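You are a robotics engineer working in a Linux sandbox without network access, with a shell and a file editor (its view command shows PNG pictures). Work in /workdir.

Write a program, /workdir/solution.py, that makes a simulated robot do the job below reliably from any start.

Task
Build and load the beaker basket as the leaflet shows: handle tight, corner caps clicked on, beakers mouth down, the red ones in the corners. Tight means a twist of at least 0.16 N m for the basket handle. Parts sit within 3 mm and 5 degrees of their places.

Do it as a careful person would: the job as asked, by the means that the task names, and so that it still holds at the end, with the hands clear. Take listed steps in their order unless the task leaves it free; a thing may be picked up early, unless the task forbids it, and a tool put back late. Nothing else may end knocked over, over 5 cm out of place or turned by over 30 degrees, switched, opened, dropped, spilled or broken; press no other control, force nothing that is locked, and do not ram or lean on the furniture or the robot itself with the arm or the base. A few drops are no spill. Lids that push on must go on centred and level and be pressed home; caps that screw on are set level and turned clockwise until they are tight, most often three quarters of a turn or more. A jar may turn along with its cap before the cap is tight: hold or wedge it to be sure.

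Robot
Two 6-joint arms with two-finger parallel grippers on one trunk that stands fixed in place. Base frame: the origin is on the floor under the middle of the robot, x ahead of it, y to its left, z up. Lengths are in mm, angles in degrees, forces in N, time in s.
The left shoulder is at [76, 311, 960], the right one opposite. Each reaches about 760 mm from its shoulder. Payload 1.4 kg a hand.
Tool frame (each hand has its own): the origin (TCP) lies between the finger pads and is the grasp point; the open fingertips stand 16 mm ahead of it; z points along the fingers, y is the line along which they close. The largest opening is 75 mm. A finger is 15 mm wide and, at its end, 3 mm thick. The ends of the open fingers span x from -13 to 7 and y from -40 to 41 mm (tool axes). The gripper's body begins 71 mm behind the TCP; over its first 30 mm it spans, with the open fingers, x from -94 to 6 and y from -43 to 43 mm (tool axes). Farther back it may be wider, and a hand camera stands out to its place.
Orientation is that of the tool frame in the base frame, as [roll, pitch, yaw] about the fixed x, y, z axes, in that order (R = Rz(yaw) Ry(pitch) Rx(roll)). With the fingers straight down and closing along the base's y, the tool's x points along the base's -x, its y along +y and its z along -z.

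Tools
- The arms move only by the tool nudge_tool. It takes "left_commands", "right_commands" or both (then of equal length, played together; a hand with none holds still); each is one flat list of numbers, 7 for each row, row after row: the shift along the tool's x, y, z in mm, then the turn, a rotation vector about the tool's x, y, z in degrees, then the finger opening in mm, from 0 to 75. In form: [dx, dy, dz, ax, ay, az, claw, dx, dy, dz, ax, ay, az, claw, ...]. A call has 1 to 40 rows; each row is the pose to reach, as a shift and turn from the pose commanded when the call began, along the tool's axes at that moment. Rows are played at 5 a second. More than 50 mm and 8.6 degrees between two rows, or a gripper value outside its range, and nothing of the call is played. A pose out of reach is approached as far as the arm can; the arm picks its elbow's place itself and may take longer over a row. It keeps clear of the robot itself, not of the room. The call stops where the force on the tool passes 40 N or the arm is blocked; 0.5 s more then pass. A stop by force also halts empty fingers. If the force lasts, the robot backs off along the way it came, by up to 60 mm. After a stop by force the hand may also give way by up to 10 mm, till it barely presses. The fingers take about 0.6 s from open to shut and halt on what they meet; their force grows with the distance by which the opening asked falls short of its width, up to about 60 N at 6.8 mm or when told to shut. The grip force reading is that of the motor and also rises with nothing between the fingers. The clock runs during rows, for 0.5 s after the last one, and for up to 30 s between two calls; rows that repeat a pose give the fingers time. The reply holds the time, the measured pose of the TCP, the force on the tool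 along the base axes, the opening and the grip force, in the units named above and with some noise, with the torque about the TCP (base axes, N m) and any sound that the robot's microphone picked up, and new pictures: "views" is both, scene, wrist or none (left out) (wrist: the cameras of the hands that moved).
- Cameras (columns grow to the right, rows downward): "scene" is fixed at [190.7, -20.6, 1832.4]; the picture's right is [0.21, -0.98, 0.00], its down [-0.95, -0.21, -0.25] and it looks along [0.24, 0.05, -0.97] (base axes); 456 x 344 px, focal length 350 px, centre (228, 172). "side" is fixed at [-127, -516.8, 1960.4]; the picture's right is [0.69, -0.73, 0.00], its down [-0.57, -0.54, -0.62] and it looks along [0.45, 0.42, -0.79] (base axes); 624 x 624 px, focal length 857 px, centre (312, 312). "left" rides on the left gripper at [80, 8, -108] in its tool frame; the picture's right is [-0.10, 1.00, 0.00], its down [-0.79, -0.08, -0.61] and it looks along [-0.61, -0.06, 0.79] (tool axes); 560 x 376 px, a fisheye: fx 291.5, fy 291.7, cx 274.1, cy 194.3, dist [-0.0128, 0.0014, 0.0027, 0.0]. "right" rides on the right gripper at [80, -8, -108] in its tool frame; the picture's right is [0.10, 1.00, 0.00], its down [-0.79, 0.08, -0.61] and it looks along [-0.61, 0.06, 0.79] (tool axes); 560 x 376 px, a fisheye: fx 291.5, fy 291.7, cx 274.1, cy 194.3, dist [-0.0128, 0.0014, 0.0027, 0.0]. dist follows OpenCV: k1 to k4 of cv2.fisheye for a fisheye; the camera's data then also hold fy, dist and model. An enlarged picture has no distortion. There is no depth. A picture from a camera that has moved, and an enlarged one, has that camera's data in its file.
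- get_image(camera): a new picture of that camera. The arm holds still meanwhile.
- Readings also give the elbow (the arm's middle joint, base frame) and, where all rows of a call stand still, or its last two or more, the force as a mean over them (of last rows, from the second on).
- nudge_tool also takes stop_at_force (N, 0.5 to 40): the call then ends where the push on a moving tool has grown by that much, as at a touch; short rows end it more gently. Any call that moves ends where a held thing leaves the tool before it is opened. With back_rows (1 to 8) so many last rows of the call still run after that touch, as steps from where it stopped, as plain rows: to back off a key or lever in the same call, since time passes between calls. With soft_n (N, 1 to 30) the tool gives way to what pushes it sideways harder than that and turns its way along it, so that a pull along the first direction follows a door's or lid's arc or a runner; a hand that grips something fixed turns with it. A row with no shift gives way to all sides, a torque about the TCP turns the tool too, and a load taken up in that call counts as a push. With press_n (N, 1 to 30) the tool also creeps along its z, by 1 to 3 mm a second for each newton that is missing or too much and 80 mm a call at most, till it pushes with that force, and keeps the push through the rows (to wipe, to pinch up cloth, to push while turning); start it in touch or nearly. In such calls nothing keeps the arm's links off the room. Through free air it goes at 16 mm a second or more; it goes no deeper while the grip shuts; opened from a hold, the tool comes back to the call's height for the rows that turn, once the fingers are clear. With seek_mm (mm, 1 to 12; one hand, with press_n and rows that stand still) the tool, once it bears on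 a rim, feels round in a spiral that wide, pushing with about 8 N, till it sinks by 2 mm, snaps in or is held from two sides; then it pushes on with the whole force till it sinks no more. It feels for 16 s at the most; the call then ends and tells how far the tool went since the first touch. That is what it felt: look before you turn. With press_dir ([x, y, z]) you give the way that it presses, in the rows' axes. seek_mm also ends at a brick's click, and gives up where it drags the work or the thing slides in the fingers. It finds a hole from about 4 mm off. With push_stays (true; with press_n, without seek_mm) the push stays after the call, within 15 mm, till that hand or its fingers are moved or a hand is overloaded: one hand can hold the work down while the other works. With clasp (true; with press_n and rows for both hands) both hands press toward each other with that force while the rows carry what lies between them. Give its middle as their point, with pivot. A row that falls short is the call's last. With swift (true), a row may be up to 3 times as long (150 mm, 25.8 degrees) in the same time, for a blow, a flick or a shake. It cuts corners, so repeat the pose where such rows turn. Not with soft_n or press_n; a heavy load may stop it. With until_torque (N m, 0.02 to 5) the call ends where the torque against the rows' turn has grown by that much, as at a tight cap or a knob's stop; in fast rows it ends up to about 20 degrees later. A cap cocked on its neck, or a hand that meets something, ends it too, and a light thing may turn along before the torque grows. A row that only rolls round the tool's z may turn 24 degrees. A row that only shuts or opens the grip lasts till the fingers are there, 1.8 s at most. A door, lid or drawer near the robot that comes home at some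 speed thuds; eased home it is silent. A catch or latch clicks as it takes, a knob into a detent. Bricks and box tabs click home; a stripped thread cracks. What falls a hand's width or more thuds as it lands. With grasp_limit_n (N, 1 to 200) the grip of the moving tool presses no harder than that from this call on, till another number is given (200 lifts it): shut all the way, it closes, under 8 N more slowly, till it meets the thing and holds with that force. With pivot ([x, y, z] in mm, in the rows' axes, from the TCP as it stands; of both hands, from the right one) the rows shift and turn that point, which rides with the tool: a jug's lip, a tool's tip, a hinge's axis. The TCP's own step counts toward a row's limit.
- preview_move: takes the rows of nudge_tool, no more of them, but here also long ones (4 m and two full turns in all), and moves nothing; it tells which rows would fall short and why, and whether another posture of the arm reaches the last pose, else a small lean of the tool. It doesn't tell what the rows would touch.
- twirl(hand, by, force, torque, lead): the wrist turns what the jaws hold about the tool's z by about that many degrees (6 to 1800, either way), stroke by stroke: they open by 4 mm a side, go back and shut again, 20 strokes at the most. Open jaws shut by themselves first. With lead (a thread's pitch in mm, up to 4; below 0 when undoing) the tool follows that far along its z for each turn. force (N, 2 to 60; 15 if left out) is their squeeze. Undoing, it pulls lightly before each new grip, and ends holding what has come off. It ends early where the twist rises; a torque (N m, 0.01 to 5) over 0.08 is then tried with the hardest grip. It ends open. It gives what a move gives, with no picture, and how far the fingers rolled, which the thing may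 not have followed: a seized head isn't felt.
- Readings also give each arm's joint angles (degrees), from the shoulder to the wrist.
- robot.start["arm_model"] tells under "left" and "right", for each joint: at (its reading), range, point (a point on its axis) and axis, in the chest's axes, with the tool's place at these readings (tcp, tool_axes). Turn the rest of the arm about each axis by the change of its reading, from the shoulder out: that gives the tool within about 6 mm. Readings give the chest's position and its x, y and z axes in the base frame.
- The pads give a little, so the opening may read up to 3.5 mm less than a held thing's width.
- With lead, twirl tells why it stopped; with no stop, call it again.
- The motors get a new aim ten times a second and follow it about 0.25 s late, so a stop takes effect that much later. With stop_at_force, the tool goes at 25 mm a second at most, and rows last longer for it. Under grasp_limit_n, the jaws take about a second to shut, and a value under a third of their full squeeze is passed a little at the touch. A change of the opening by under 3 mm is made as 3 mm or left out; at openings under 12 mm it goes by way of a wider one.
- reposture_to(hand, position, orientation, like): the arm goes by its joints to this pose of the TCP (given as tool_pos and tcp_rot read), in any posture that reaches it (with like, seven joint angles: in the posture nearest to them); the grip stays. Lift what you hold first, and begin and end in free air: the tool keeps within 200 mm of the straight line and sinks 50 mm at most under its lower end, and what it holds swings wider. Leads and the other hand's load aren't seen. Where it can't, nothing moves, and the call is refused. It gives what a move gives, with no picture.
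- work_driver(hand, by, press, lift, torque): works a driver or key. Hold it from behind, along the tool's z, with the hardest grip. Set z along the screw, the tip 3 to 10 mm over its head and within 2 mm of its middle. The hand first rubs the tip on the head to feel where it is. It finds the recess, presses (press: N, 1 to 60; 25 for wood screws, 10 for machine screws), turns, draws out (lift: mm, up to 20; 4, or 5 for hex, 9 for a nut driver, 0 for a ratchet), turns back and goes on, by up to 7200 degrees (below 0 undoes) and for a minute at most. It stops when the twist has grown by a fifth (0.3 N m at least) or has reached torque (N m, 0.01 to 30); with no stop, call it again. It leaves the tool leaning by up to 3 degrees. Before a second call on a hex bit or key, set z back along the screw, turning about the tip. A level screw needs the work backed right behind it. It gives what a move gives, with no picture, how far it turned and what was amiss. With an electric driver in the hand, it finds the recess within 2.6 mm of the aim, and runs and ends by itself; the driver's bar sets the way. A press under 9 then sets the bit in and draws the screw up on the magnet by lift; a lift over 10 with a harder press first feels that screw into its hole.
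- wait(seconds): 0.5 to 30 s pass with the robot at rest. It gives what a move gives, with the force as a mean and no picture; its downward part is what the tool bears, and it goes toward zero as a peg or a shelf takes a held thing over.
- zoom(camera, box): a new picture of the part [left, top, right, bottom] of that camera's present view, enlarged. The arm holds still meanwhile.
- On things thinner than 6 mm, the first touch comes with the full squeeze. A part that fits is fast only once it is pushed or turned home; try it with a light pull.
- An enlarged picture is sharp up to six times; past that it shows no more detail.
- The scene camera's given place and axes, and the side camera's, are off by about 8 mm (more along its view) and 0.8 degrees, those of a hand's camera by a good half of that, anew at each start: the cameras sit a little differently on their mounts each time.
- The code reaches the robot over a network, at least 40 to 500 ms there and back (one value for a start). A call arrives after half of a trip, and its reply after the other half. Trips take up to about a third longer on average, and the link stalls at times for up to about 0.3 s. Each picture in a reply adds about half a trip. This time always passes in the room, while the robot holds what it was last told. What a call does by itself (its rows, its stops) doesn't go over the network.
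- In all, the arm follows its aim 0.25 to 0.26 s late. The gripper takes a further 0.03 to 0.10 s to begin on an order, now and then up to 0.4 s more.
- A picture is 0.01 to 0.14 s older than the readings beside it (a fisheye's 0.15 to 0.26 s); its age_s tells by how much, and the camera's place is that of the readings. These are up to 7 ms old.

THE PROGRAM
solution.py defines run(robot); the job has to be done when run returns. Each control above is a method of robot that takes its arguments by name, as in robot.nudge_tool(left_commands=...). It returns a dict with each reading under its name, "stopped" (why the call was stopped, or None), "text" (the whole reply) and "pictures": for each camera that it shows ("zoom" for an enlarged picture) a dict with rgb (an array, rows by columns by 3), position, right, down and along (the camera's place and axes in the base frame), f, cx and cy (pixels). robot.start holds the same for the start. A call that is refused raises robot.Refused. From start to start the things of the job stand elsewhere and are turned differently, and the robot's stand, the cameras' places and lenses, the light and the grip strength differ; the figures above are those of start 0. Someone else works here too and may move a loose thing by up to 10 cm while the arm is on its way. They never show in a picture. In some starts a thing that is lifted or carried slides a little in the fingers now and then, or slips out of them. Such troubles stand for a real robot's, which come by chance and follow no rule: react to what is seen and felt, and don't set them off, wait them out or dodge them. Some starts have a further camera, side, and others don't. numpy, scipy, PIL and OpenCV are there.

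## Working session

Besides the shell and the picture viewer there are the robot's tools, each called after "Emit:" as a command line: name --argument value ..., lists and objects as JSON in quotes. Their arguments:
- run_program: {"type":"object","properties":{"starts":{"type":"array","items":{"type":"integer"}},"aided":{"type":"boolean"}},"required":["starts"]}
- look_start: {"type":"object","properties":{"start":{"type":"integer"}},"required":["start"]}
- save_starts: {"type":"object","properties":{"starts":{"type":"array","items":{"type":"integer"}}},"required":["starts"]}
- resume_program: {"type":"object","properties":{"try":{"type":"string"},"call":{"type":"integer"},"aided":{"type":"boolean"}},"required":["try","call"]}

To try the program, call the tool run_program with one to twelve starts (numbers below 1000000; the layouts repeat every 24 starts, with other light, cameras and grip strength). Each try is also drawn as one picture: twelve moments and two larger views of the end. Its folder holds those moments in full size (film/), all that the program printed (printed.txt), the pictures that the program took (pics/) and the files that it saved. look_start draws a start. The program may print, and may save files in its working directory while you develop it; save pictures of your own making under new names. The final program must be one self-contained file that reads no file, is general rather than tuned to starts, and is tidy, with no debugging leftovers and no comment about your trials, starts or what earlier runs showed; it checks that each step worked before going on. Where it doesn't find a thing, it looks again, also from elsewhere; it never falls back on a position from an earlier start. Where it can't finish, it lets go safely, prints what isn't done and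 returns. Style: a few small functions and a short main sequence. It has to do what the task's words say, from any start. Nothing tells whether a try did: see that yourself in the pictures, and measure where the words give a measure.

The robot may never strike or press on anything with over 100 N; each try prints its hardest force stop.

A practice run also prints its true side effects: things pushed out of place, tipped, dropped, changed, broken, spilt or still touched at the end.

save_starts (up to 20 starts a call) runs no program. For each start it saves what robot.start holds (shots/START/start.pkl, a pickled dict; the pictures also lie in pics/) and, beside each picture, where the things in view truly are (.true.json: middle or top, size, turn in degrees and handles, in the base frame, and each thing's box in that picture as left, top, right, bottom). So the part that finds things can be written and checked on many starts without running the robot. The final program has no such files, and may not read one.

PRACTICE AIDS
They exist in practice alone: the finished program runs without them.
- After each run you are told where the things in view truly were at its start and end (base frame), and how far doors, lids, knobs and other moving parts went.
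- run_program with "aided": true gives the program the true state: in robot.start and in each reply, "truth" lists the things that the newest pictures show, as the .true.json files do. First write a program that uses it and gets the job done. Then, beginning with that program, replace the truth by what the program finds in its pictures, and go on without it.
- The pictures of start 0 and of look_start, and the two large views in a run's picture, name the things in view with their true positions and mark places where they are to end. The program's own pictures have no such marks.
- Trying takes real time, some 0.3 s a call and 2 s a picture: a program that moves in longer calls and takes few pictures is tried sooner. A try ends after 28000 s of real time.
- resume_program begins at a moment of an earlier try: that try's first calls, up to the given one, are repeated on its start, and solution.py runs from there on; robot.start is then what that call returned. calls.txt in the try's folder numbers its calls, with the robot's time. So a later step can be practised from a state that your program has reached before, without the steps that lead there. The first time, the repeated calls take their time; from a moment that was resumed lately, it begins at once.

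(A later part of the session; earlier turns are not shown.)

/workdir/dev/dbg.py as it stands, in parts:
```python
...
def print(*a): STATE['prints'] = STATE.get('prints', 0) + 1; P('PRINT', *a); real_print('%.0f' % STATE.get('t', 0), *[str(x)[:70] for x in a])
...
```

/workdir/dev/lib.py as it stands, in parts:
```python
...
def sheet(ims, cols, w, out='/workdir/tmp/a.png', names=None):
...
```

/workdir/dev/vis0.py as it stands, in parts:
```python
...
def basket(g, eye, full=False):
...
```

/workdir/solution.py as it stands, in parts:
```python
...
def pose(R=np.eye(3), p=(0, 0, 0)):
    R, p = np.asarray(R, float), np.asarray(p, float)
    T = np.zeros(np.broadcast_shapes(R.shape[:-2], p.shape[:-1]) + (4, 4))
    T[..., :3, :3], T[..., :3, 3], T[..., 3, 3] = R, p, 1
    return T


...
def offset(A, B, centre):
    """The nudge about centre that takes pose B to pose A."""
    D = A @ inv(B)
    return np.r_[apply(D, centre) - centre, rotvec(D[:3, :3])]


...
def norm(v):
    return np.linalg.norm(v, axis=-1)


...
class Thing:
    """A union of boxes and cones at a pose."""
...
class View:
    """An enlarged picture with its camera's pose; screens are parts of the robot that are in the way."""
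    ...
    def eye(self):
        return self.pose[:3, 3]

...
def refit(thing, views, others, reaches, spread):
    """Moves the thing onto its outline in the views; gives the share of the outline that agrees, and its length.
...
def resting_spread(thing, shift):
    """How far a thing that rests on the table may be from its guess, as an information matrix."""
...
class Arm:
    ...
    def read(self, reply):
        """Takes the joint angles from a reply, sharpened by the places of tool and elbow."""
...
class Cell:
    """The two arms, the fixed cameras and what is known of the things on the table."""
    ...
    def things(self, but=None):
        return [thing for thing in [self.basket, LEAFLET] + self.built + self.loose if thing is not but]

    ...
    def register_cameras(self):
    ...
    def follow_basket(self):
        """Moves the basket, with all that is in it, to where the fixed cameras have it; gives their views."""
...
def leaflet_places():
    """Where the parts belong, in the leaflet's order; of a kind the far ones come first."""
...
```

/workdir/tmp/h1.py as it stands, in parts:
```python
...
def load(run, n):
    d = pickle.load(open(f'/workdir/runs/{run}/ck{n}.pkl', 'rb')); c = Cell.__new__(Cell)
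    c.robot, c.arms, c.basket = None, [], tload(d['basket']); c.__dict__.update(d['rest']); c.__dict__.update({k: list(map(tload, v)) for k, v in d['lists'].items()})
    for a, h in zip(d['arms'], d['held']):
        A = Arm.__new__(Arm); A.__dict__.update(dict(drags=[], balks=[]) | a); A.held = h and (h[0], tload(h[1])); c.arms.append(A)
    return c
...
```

Emit:
run_program --starts '[103,88,74,93]' --aided false

```text
start 103: the program ran to its end; ended at 1574 s after 876 calls; force stops 0; side effects: none; picture: runs/036_start103/film.png
truly, at the start (base frame, mm): divider middle [545.0, -82.0, 766.0], turned -3.0 degrees; divider middle [560.0, -148.0, 772.0], turned 0.0 degrees; divider middle [560.0, -172.0, 772.0], turned 2.0 degrees; divider middle [560.0, -220.0, 772.0], turned 0.0 degrees; juice beaker middle [386.0, 215.0, 778.0], turned 69.0 degrees; juice beaker middle [359.0, 314.0, 778.0], turned 113.0 degrees; juice beaker middle [472.0, 216.0, 778.0], turned 81.0 degrees; juice beaker middle [439.0, 321.0, 778.0], turned 87.0 degrees; juice beaker middle [550.0, 197.0, 778.0], turned 66.0 degrees; juice beaker middle [525.0, 297.0, 778.0], turned 65.0 degrees; juice beaker middle [643.0, 217.0, 778.0], turned 94.0 degrees; juice beaker middle [645.0, 306.0, 778.0], turned 73.0 degrees; basket handle middle [636.0, -27.0, 757.0], turned -90.0 degrees; corner cap middle [423.0, -211.0, 751.0], turned -63.0 degrees; corner cap middle [437.0, -167.0, 751.0], turned 168.0 degrees; corner cap middle [319.0, 191.0, 751.0], turned -69.0 degrees
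truly, at the end (base frame, mm): 
The basket is built and loaded.

start 88: the program ran to its end; ended at 1393 s after 750 calls; force stops 0; side effects: none; picture: runs/036_start88/film.png
truly, at the start (base frame, mm): divider middle [557.0, -83.0, 765.0], turned -1.0 degrees; divider middle [561.0, -130.0, 772.0], turned -2.0 degrees; divider middle [556.0, -165.0, 772.0], turned 5.0 degrees; divider middle [560.0, -220.0, 772.0], turned 0.0 degrees; juice beaker middle [351.0, 203.0, 778.0], turned 71.0 degrees; juice beaker middle [362.0, 321.0, 778.0], turned 64.0 degrees; juice beaker middle [450.0, 193.0, 778.0], turned 85.0 degrees; juice beaker middle [472.0, 328.0, 778.0], turned 67.0 degrees; juice beaker middle [541.0, 218.0, 778.0], turned 71.0 degrees; juice beaker middle [558.0, 320.0, 778.0], turned 95.0 degrees; juice beaker middle [614.0, 226.0, 778.0], turned 94.0 degrees; juice beaker middle [732.0, 274.0, 778.0], turned 107.0 degrees; basket handle middle [318.0, -75.0, 755.0], turned -114.0 degrees; corner cap middle [432.0, -161.0, 751.0], turned 76.0 degrees; corner cap middle [323.0, 11.0, 751.0], turned 114.0 degrees; corner cap middle [640.0, 139.0, 751.0], turned 8.0 degrees
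truly, at the end (base frame, mm): divider middle [489.0, 7.0, 774.0], turned -1.0 degrees; divider middle [490.0, 70.0, 774.0], turned -1.0 degrees; divider middle [459.0, 39.0, 774.0], turned 89.0 degrees; divider middle [520.0, 38.0, 774.0], turned 89.0 degrees; juice beaker middle [426.0, -23.0, 784.0], turned 68.0 degrees; juice beaker middle [490.0, 99.0, 784.0], turned 16.0 degrees; juice beaker middle [553.0, 99.0, 784.0], turned 58.0 degrees; juice beaker middle [490.0, -25.0, 784.0], turned 17.0 degrees; juice beaker middle [551.0, 37.0, 784.0], turned 51.0 degrees; juice beaker middle [552.0, -24.0, 784.0], turned 55.0 degrees; juice beaker middle [426.0, 39.0, 784.0], turned 60.0 degrees; juice beaker middle [430.0, 101.0, 784.0], turned 59.0 degrees; basket handle middle [490.0, 38.0, 805.0], turned -166.0 degrees; corner cap middle [589.0, -63.0, 802.0], turned 76.0 degrees; corner cap middle [591.0, 137.0, 802.0], turned 165.0 degrees; corner cap middle [391.0, 139.0, 802.0], turned -20.0 degrees
The basket is built and loaded.

start 74: the program ran to its end; ended at 1160 s after 810 calls; force stops 0; side effects: none; picture: runs/036_start74/film.png
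truly, at the start (base frame, mm): divider middle [555.0, -162.0, 772.0], turned 0.0 degrees; divider middle [560.0, -198.0, 772.0], turned 0.0 degrees; divider middle [560.0, -234.0, 772.0], turned 0.0 degrees; divider middle [560.0, -270.0, 772.0], turned 0.0 degrees; juice beaker middle [385.0, 171.0, 778.0], turned 91.0 degrees; juice beaker middle [380.0, 274.0, 778.0], turned 52.0 degrees; juice beaker middle [455.0, 177.0, 778.0], turned 91.0 degrees; juice beaker middle [468.0, 275.0, 778.0], turned 77.0 degrees; juice beaker middle [530.0, 151.0, 778.0], turned 96.0 degrees; juice beaker middle [554.0, 237.0, 778.0], turned 82.0 degrees; juice beaker middle [620.0, 159.0, 778.0], turned 82.0 degrees; juice beaker middle [635.0, 271.0, 778.0], turned 102.0 degrees; basket handle middle [363.0, -213.0, 757.0], turned -177.0 degrees; corner cap middle [341.0, -95.0, 751.0], turned 34.0 degrees; corner cap middle [440.0, -301.0, 751.0], turned -157.0 degrees; corner cap middle [323.0, 73.0, 751.0], turned -160.0 degrees
truly, at the end (base frame, mm): divider middle [492.0, -39.0, 774.0], turned 0.0 degrees; divider middle [492.0, 23.0, 774.0], turned 0.0 degrees; divider middle [460.0, -8.0, 774.0], turned 90.0 degrees; divider middle [522.0, -8.0, 774.0], turned 90.0 degrees; juice beaker middle [552.0, -69.0, 784.0], turned 77.0 degrees; juice beaker middle [491.0, 54.0, 784.0], turned 3.0 degrees; juice beaker middle [428.0, -69.0, 784.0], turned 71.0 degrees; juice beaker middle [555.0, -8.0, 784.0], turned 45.0 degrees; juice beaker middle [492.0, -68.0, 784.0], turned 55.0 degrees; juice beaker middle [554.0, 55.0, 784.0], turned 43.0 degrees; juice beaker middle [429.0, -7.0, 784.0], turned 42.0 degrees; juice beaker middle [429.0, 55.0, 784.0], turned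 65.0 degrees; basket handle middle [491.0, -8.0, 805.0], turned -155.0 degrees; corner cap middle [592.0, 92.0, 802.0], turned 74.0 degrees; corner cap middle [591.0, -108.0, 802.0], turned -138.0 degrees; corner cap middle [392.0, 93.0, 802.0], turned -139.0 degrees
The basket is built and loaded.

start 93: the program ran to its end; ended at 1418 s after 992 calls; force stops 0; side effects: none; picture: runs/036_start93/film.png
truly, at the start (base frame, mm): divider middle [506.0, -95.0, 768.0], turned -2.0 degrees; divider middle [535.0, -159.0, 772.0], turned 2.0 degrees; divider middle [510.0, -184.0, 772.0], turned 0.0 degrees; divider middle [510.0, -220.0, 772.0], turned 0.0 degrees; juice beaker middle [283.0, 85.0, 778.0], turned 95.0 degrees; juice beaker middle [329.0, 290.0, 778.0], turned 67.0 degrees; juice beaker middle [409.0, 198.0, 778.0], turned 106.0 degrees; juice beaker middle [419.0, 317.0, 778.0], turned 89.0 degrees; juice beaker middle [490.0, 210.0, 778.0], turned 95.0 degrees; juice beaker middle [504.0, 284.0, 778.0], turned 80.0 degrees; juice beaker middle [587.0, 209.0, 778.0], turned 89.0 degrees; juice beaker middle [574.0, 289.0, 778.0], turned 90.0 degrees; basket handle middle [279.0, -234.0, 755.0], turned -171.0 degrees; corner cap middle [359.0, -174.0, 751.0], turned 53.0 degrees; corner cap middle [375.0, -249.0, 751.0], turned -77.0 degrees; corner cap middle [303.0, -68.0, 751.0], turned -94.0 degrees
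truly, at the end (base frame, mm): 
The basket is built and loaded.
```

View /workdir/runs/036_start103/film.png

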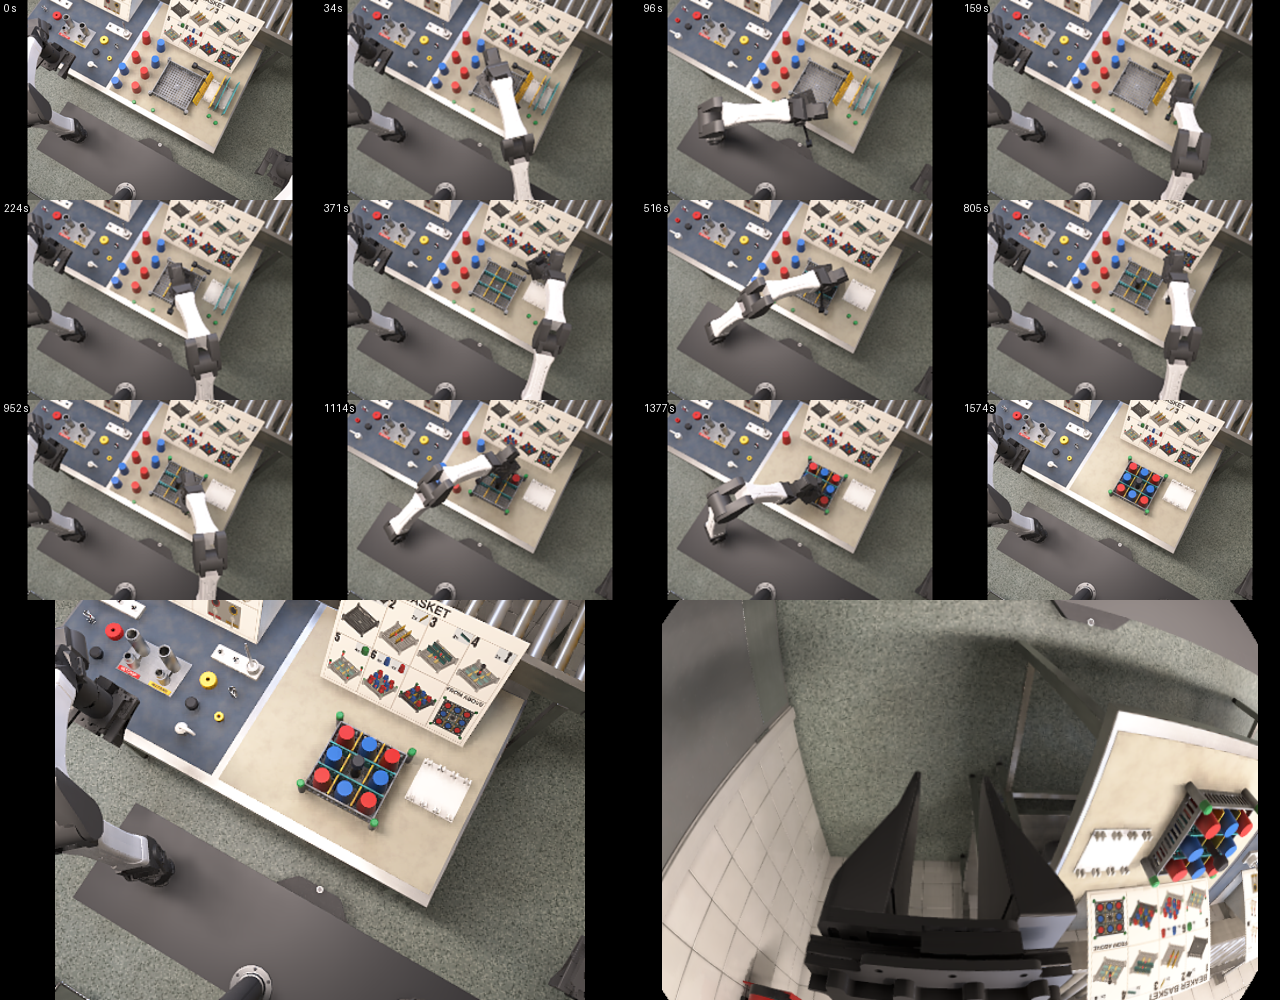

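View /workdir/runs/036_start93/film.png

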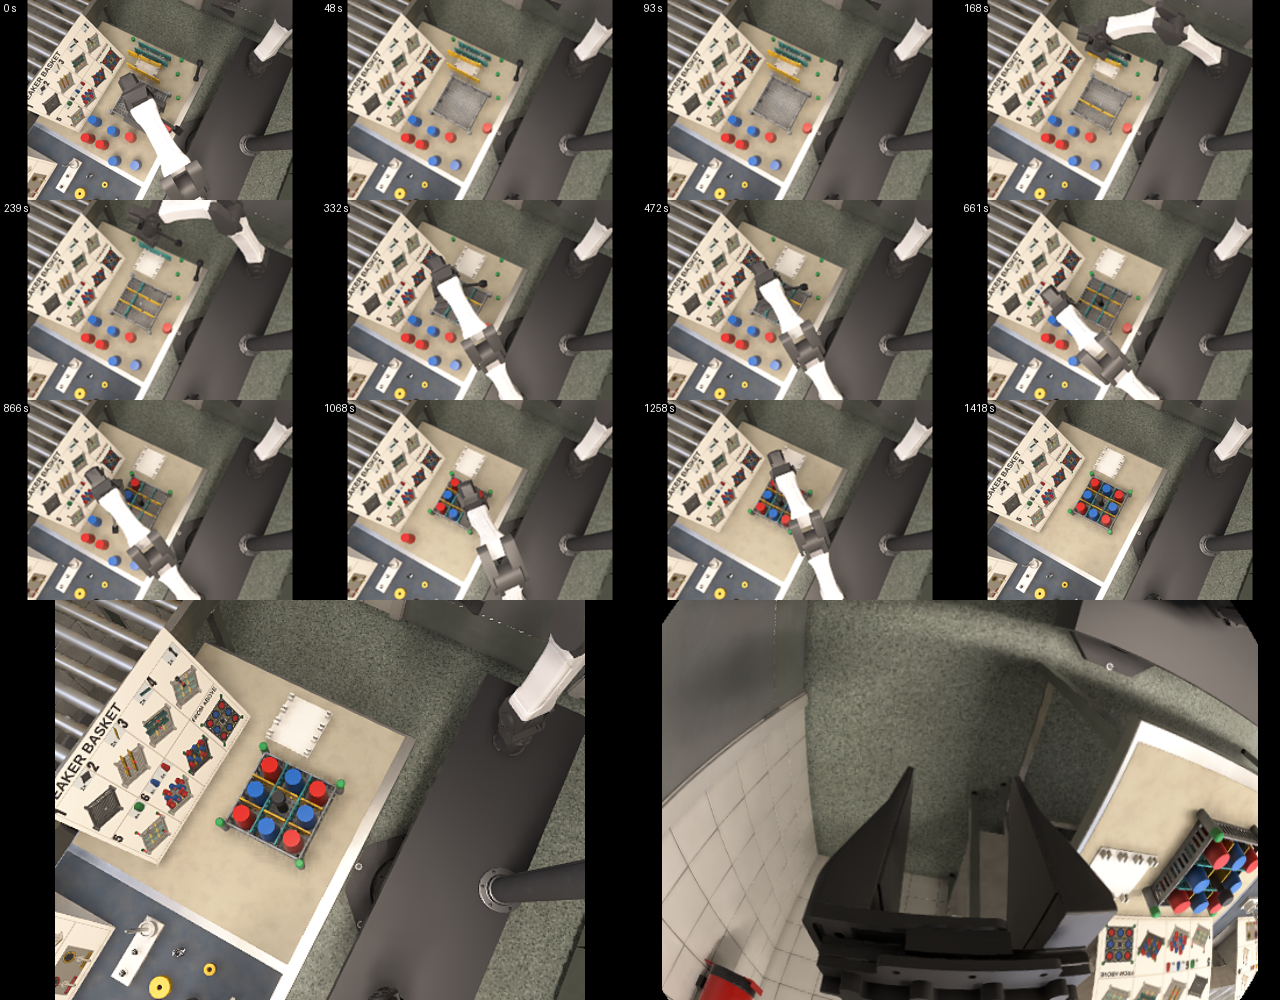

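```bash
cd /workdir; for s in 103 93 88 74; do echo $s; cat runs/036_start$s/printed.txt; ls runs/036_start$s runs/036_start$s/film | tr '\n' ' '; ls runs/036_start$s/pics | sort -n | tail -8 | tr '\n' ' '; tail -4 runs/036_start$s/calls.txt | tr '\n' ';'; echo; done
```

```text
103
The basket is built and loaded.
runs/036_start103: calls.txt film film.png pics printed.txt solution.py  runs/036_start103/film: 00_0s.png 01_34s.png 02_96s.png 03_159s.png 04_224s.png 05_371s.png 06_516s.png 07_805s.png 08_952s.png 09_1114s.png 10_1377s.png 11_1574s.png 930_zoom.json 930_zoom.png 932_zoom.json 932_zoom.png 933_zoom.json 933_zoom.png 935_zoom.json 935_zoom.png 873 1560.7 s zoom;874 1567.0 s nudge_tool;875 1567.4 s zoom;876 1573.9 s nudge_tool;
93
The basket is built and loaded.
runs/036_start93: calls.txt film film.png pics printed.txt solution.py  runs/036_start93/film: 00_0s.png 01_48s.png 02_93s.png 03_168s.png 04_239s.png 05_332s.png 06_472s.png 07_661s.png 08_866s.png 09_1068s.png 10_1258s.png 11_1418s.png 1044_zoom.json 1044_zoom.png 1046_zoom.json 1046_zoom.png 1047_zoom.json 1047_zoom.png 1049_zoom.json 1049_zoom.png 989 1406.1 s zoom;990 1412.5 s nudge_tool;991 1412.6 s zoom;992 1418.4 s nudge_tool;
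88
The basket is built and loaded.
runs/036_start88: calls.txt film film.png pics printed.txt solution.py  runs/036_start88/film: 00_0s.png 01_44s.png 02_83s.png 03_140s.png 04_198s.png 05_289s.png 06_496s.png 07_678s.png 08_889s.png 09_1038s.png 10_1213s.png 11_1393s.png 801_zoom.json 801_zoom.png 802_zoom.json 802_zoom.png 804_zoom.json 804_zoom.png 806_zoom.json 806_zoom.png 747 1379.6 s zoom;748 1386.4 s nudge_tool;749 1386.6 s zoom;750 1393.0 s nudge_tool;
74
The basket is built and loaded.
runs/036_start74: calls.txt film film.png pics printed.txt solution.py  runs/036_start74/film: 00_0s.png 01_50s.png 02_80s.png 03_138s.png 04_195s.png 05_281s.png 06_350s.png 07_498s.png 08_686s.png 09_908s.png 10_1011s.png 11_1160s.png 857_zoom.json 857_zoom.png 859_zoom.json 859_zoom.png 860_zoom.json 860_zoom.png 862_zoom.json 862_zoom.png 807 1148.1 s zoom;808 1154.5 s nudge_tool;809 1154.6 s zoom;810 1160.3 s nudge_tool;
```

```bash
cd /workdir && cat > tmp/final_check.py <<'EOF'
exec(open('/workdir/dev/lib.py').read())
def pic(f): return json.load(open(f + '.json')) | dict(rgb=np.ascontiguousarray(cv2.imread(f + '.png')[..., ::-1]))
ims = []
for s in (103, 93, 88, 74):
    d = f'/workdir/runs/036_start{s}/pics/'
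    zooms = sorted((f[:-5] for f in glob.glob(d + '*_zoom.json')), key=lambda f: int(os.path.basename(f).split('_')[0]))
    start = {c: pic(d + '000_' + c) for c in ('scene', 'side') if os.path.exists(d + f'000_{c}.json')}
    c = Cell.__new__(Cell); c.robot = type('R', (), dict(start=dict(pictures=start))); c.arms = []; c.cameras, c.loose, c.built = {}, [], []
    c.basket, c.places = Thing('basket'), leaflet_places()
    queue = list(zooms); zoom = lambda *a: View(pic(queue.pop(0)))
    c.register_cameras()
    last = {cam: next(f for f in zooms[::-1] if norm(np.array(json.load(open(f + '.json'))['position']) - start[cam]['position']) < 1) for cam in c.cameras}
    zoom = lambda robot, cam, uv: View(pic(last[cam]))
    c.built = [Thing(p.kind, p.pose) for p in c.places]
    views = c.follow_basket(); views = c.follow_basket()
    print(s, list(c.cameras), 'basket moved', offset(c.basket.pose, np.eye(4), np.zeros(3))[[0, 1, 5]])
    for t, p in zip(c.built, c.places):
        share, n = refit(t, views, c.things(t), (5, 3, 2, 1.5), resting_spread(t, 4))
        print('   %-6s share %.2f n %3d miss' % (t.kind, share, n), (t.centre - p.centre).round(1), 'tilt %.1f' % np.degrees(np.arccos(min(1, t.pose[2, 2]))))
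    if s in (103, 93): ims += [cv2.imread(zooms[-1] + '.png'), cv2.imread(list(last.values())[-1] + '.png')]
sheet(ims, 2, 640)
EOF
timeout 300 python3 tmp/final_check.py; cmp solution.py runs/036_start103/solution.py && echo same
```

```text
103 ['scene', 'side'] basket moved [-0.12 -2.95  0.09]
   yellow share 0.83 n 172 miss [0.1 2.5 2.9] tilt 2.5
   yellow share 0.84 n 170 miss [0.4 0.7 2.4] tilt 0.0
   teal   share 0.79 n 118 miss [ 0.1 -0.3 -0.5] tilt 0.9
   teal   share 0.85 n 127 miss [ 0.2 -0.4 -0.6] tilt 1.1
   black  share 0.54 n 190 miss [ 0.2  0.2 -0.1] tilt 0.3
   green  share 0.90 n 141 miss [0.1 0.  0.2] tilt 0.1
   green  share 0.87 n 145 miss [-0.1 -0.1  0.1] tilt 0.1
   green  share 0.90 n 144 miss [ 0.5 -0.   0.2] tilt 0.1
   green  share 0.86 n 144 miss [-0.  -0.   0.3] tilt 0.1
   red    share 0.68 n  80 miss [ 1.3 -1.   0.1] tilt 0.2
   blue   share 0.59 n  81 miss [ 1.4 -0.6  0. ] tilt 0.1
   red    share 0.69 n  75 miss [ 1.3 -0.9 -0. ] tilt 0.2
   blue   share 0.70 n  78 miss [ 1.6 -1.9  0.2] tilt 0.2
   blue   share 0.63 n  76 miss [ 2.3 -0.4  0. ] tilt 0.2
   red    share 0.73 n  87 miss [ 1.5 -1.3  0.2] tilt 0.3
   blue   share 0.57 n  85 miss [-0.3 -0.8  0.1] tilt 0.2
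   red    share 0.76 n  81 miss [ 1.5 -0.   0.2] tilt 0.2
93 ['scene', 'side'] basket moved [-2.64 -1.47  0.73]
   yellow share 0.72 n 185 miss [-0.3 -1.2  2.2] tilt 0.1
   yellow share 0.70 n 180 miss [-0.4 -1.   2. ] tilt 0.9
   teal   share 0.75 n 160 miss [-0.1 -0.3  1.4] tilt 1.2
   teal   share 0.76 n 182 miss [ 2.1 -0.7  2.1] tilt 4.1
   black  share 0.67 n 179 miss [ 0.3 -0.6  0. ] tilt 0.1
   green  share 0.94 n 145 miss [0.  0.  0.5] tilt 0.0
   green  share 0.92 n 142 miss [ 0.1 -0.1  0.2] tilt 0.1
   green  share 0.94 n 144 miss [ 0.1 -0.3  0.4] tilt 0.0
   green  share 0.94 n 144 miss [ 0.3 -0.3  0.6] tilt 0.1
   red    share 0.58 n  77 miss [ 0.2 -0.3  0.1] tilt 0.0
   blue   share 0.63 n  80 miss [0.7 0.4 0.4] tilt 0.1
   red    share 0.71 n  88 miss [ 1.4 -0.   0.5] tilt 0.3
   blue   share 0.56 n  76 miss [1.4 0.  0.1] tilt 0.1
   blue   share 0.71 n  76 miss [0.5 0.6 0.4] tilt 0.1
   red    share 0.60 n  85 miss [ 1.2 -2.5  0.1] tilt 0.2
   blue   share 0.67 n  85 miss [ 0.5 -1.7  0.2] tilt 0.1
   red    share 0.72 n  90 miss [ 1.7 -1.3  0.4] tilt 0.2
88 ['scene'] basket moved [-4.66 -1.98 -0.64]
   yellow share 0.82 n 122 miss [-0.5  3.   0.2] tilt 0.5
   yellow share 0.86 n 121 miss [-0.4  0.6 -0. ] tilt 1.7
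   teal   share 0.88 n 120 miss [-2.1 -0.2  0.1] tilt 0.2
   teal   share 0.67 n 123 miss [-0.9 -0.2 -0.1] tilt 2.6
   black  share 0.41 n  85 miss [-0.1 -0.6  0. ] tilt 0.2
   green  share 0.95 n  83 miss [-0.5  0.2  0. ] tilt 0.0
   green  share 0.86 n  73 miss [-0.2 -0.1 -0. ] tilt 0.1
   green  share 0.93 n  72 miss [-0.6  0.5 -0. ] tilt 0.1
   green  share 0.83 n  71 miss [ 0.1  0.2 -0. ] tilt 0.1
   red    share 0.67 n  52 miss [ 0.9  0.5 -0. ] tilt 0.0
   blue   share 0.52 n  52 miss [-0.1  0.5  0. ] tilt 0.0
   red    share 0.64 n  46 miss [1.2 0.8 0. ] tilt 0.2
   blue   share 0.67 n  45 miss [ 1.  -1.5 -0. ] tilt 0.1
   blue   share 0.53 n  48 miss [-2.4  1.8  0. ] tilt 0.1
   red    share 0.42 n  45 miss [-1.1  0.3  0. ] tilt 0.1
   blue   share 0.36 n  45 miss [-0.8 -0.3  0. ] tilt 0.0
   red    share 0.43 n  41 miss [-0.9  0.5  0. ] tilt 0.0
74 ['scene', 'side'] basket moved [-3.69  2.53 -0.12]
   yellow share 0.82 n 181 miss [ 0.1 -0.1 -0.3] tilt 2.1
   yellow share 0.83 n 185 miss [-1.2 -1.5  2.8] tilt 0.3
   teal   share 0.80 n 166 miss [ 0.2 -0.6 -0. ] tilt 0.2
   teal   share 0.78 n 178 miss [ 0.9 -0.5  0.2] tilt 0.4
   black  share 0.53 n 185 miss [ 0.5 -0.3  0.1] tilt 0.2
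   green  share 0.93 n 144 miss [-0.  -0.1  0.1] tilt 0.1
   green  share 0.91 n 144 miss [ 0.1 -0.   0.2] tilt 0.1
   green  share 0.93 n 144 miss [ 0.2 -0.1  0.4] tilt 0.1
   green  share 0.89 n 145 miss [ 0.1 -0.   0.2] tilt 0.1
   red    share 0.67 n  82 miss [0.5 0.7 0.1] tilt 0.2
   blue   share 0.66 n  85 miss [2.3 1.  0. ] tilt 0.2
   red    share 0.78 n  82 miss [1.7 0.6 0.2] tilt 0.2
   blue   share 0.66 n  82 miss [1.6 1.5 0.1] tilt 0.3
   blue   share 0.67 n  78 miss [0.7 0.5 0.1] tilt 0.2
   red    share 0.63 n  95 miss [0.5 0.2 0.3] tilt 0.2
   blue   share 0.68 n  92 miss [0.7 0.9 0. ] tilt 0.2
   red    share 0.78 n  92 miss [0.7 0.3 0.2] tilt 0.3
same
```

View /workdir/tmp/a.png

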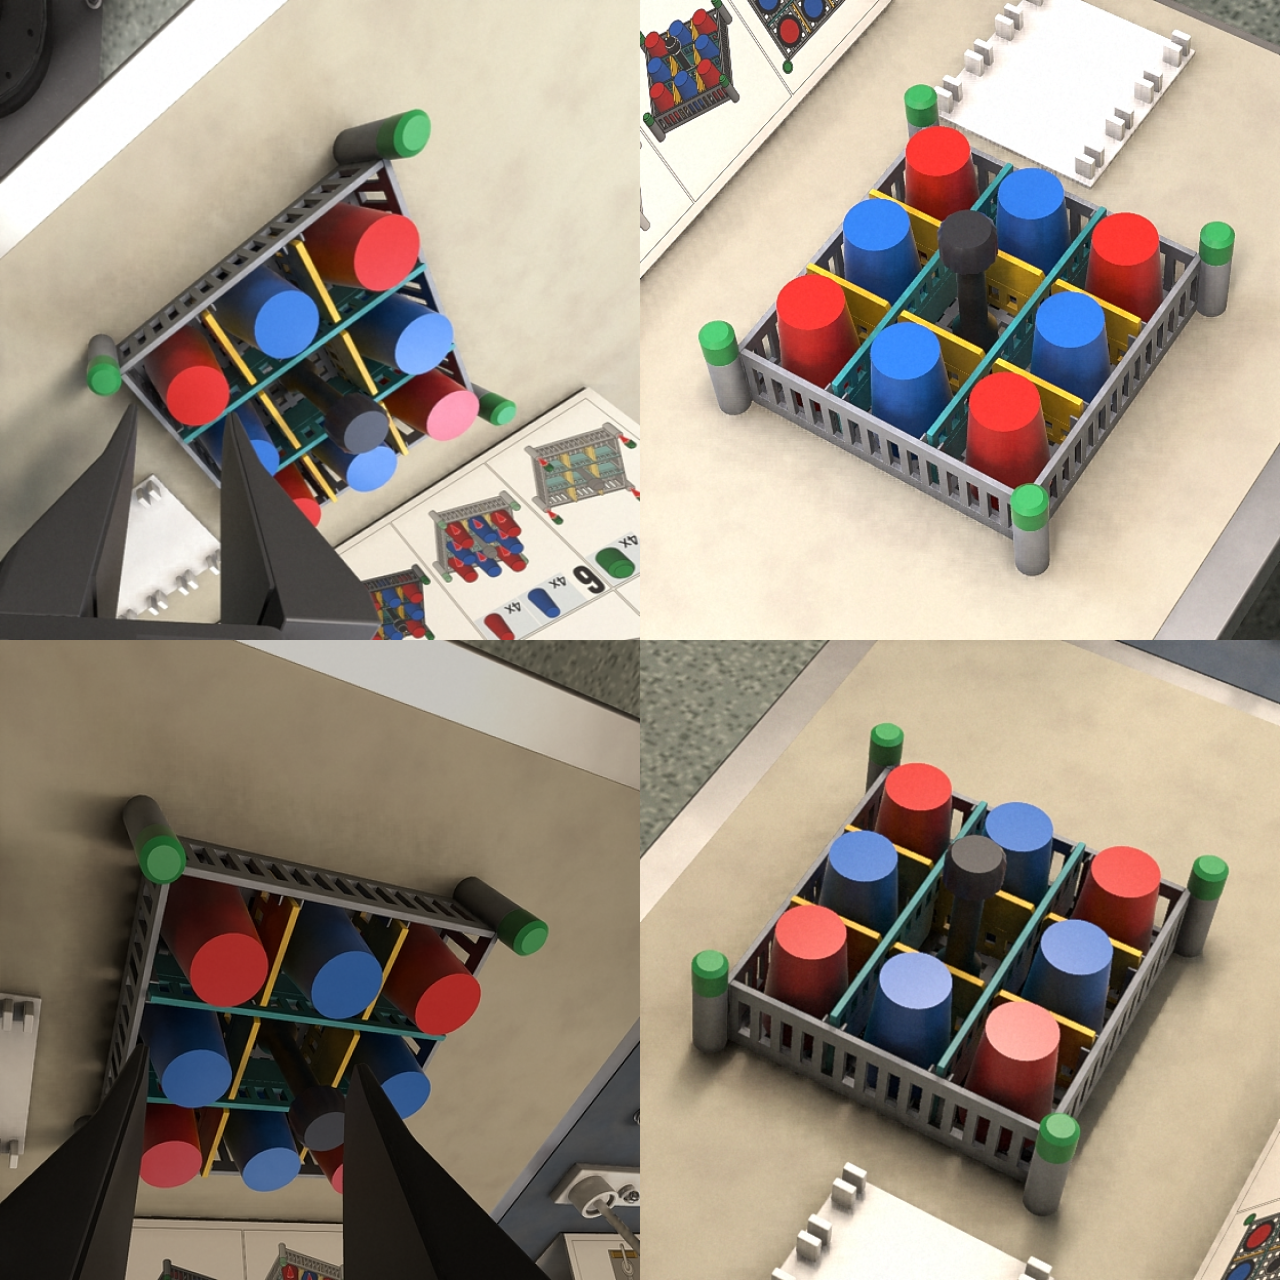

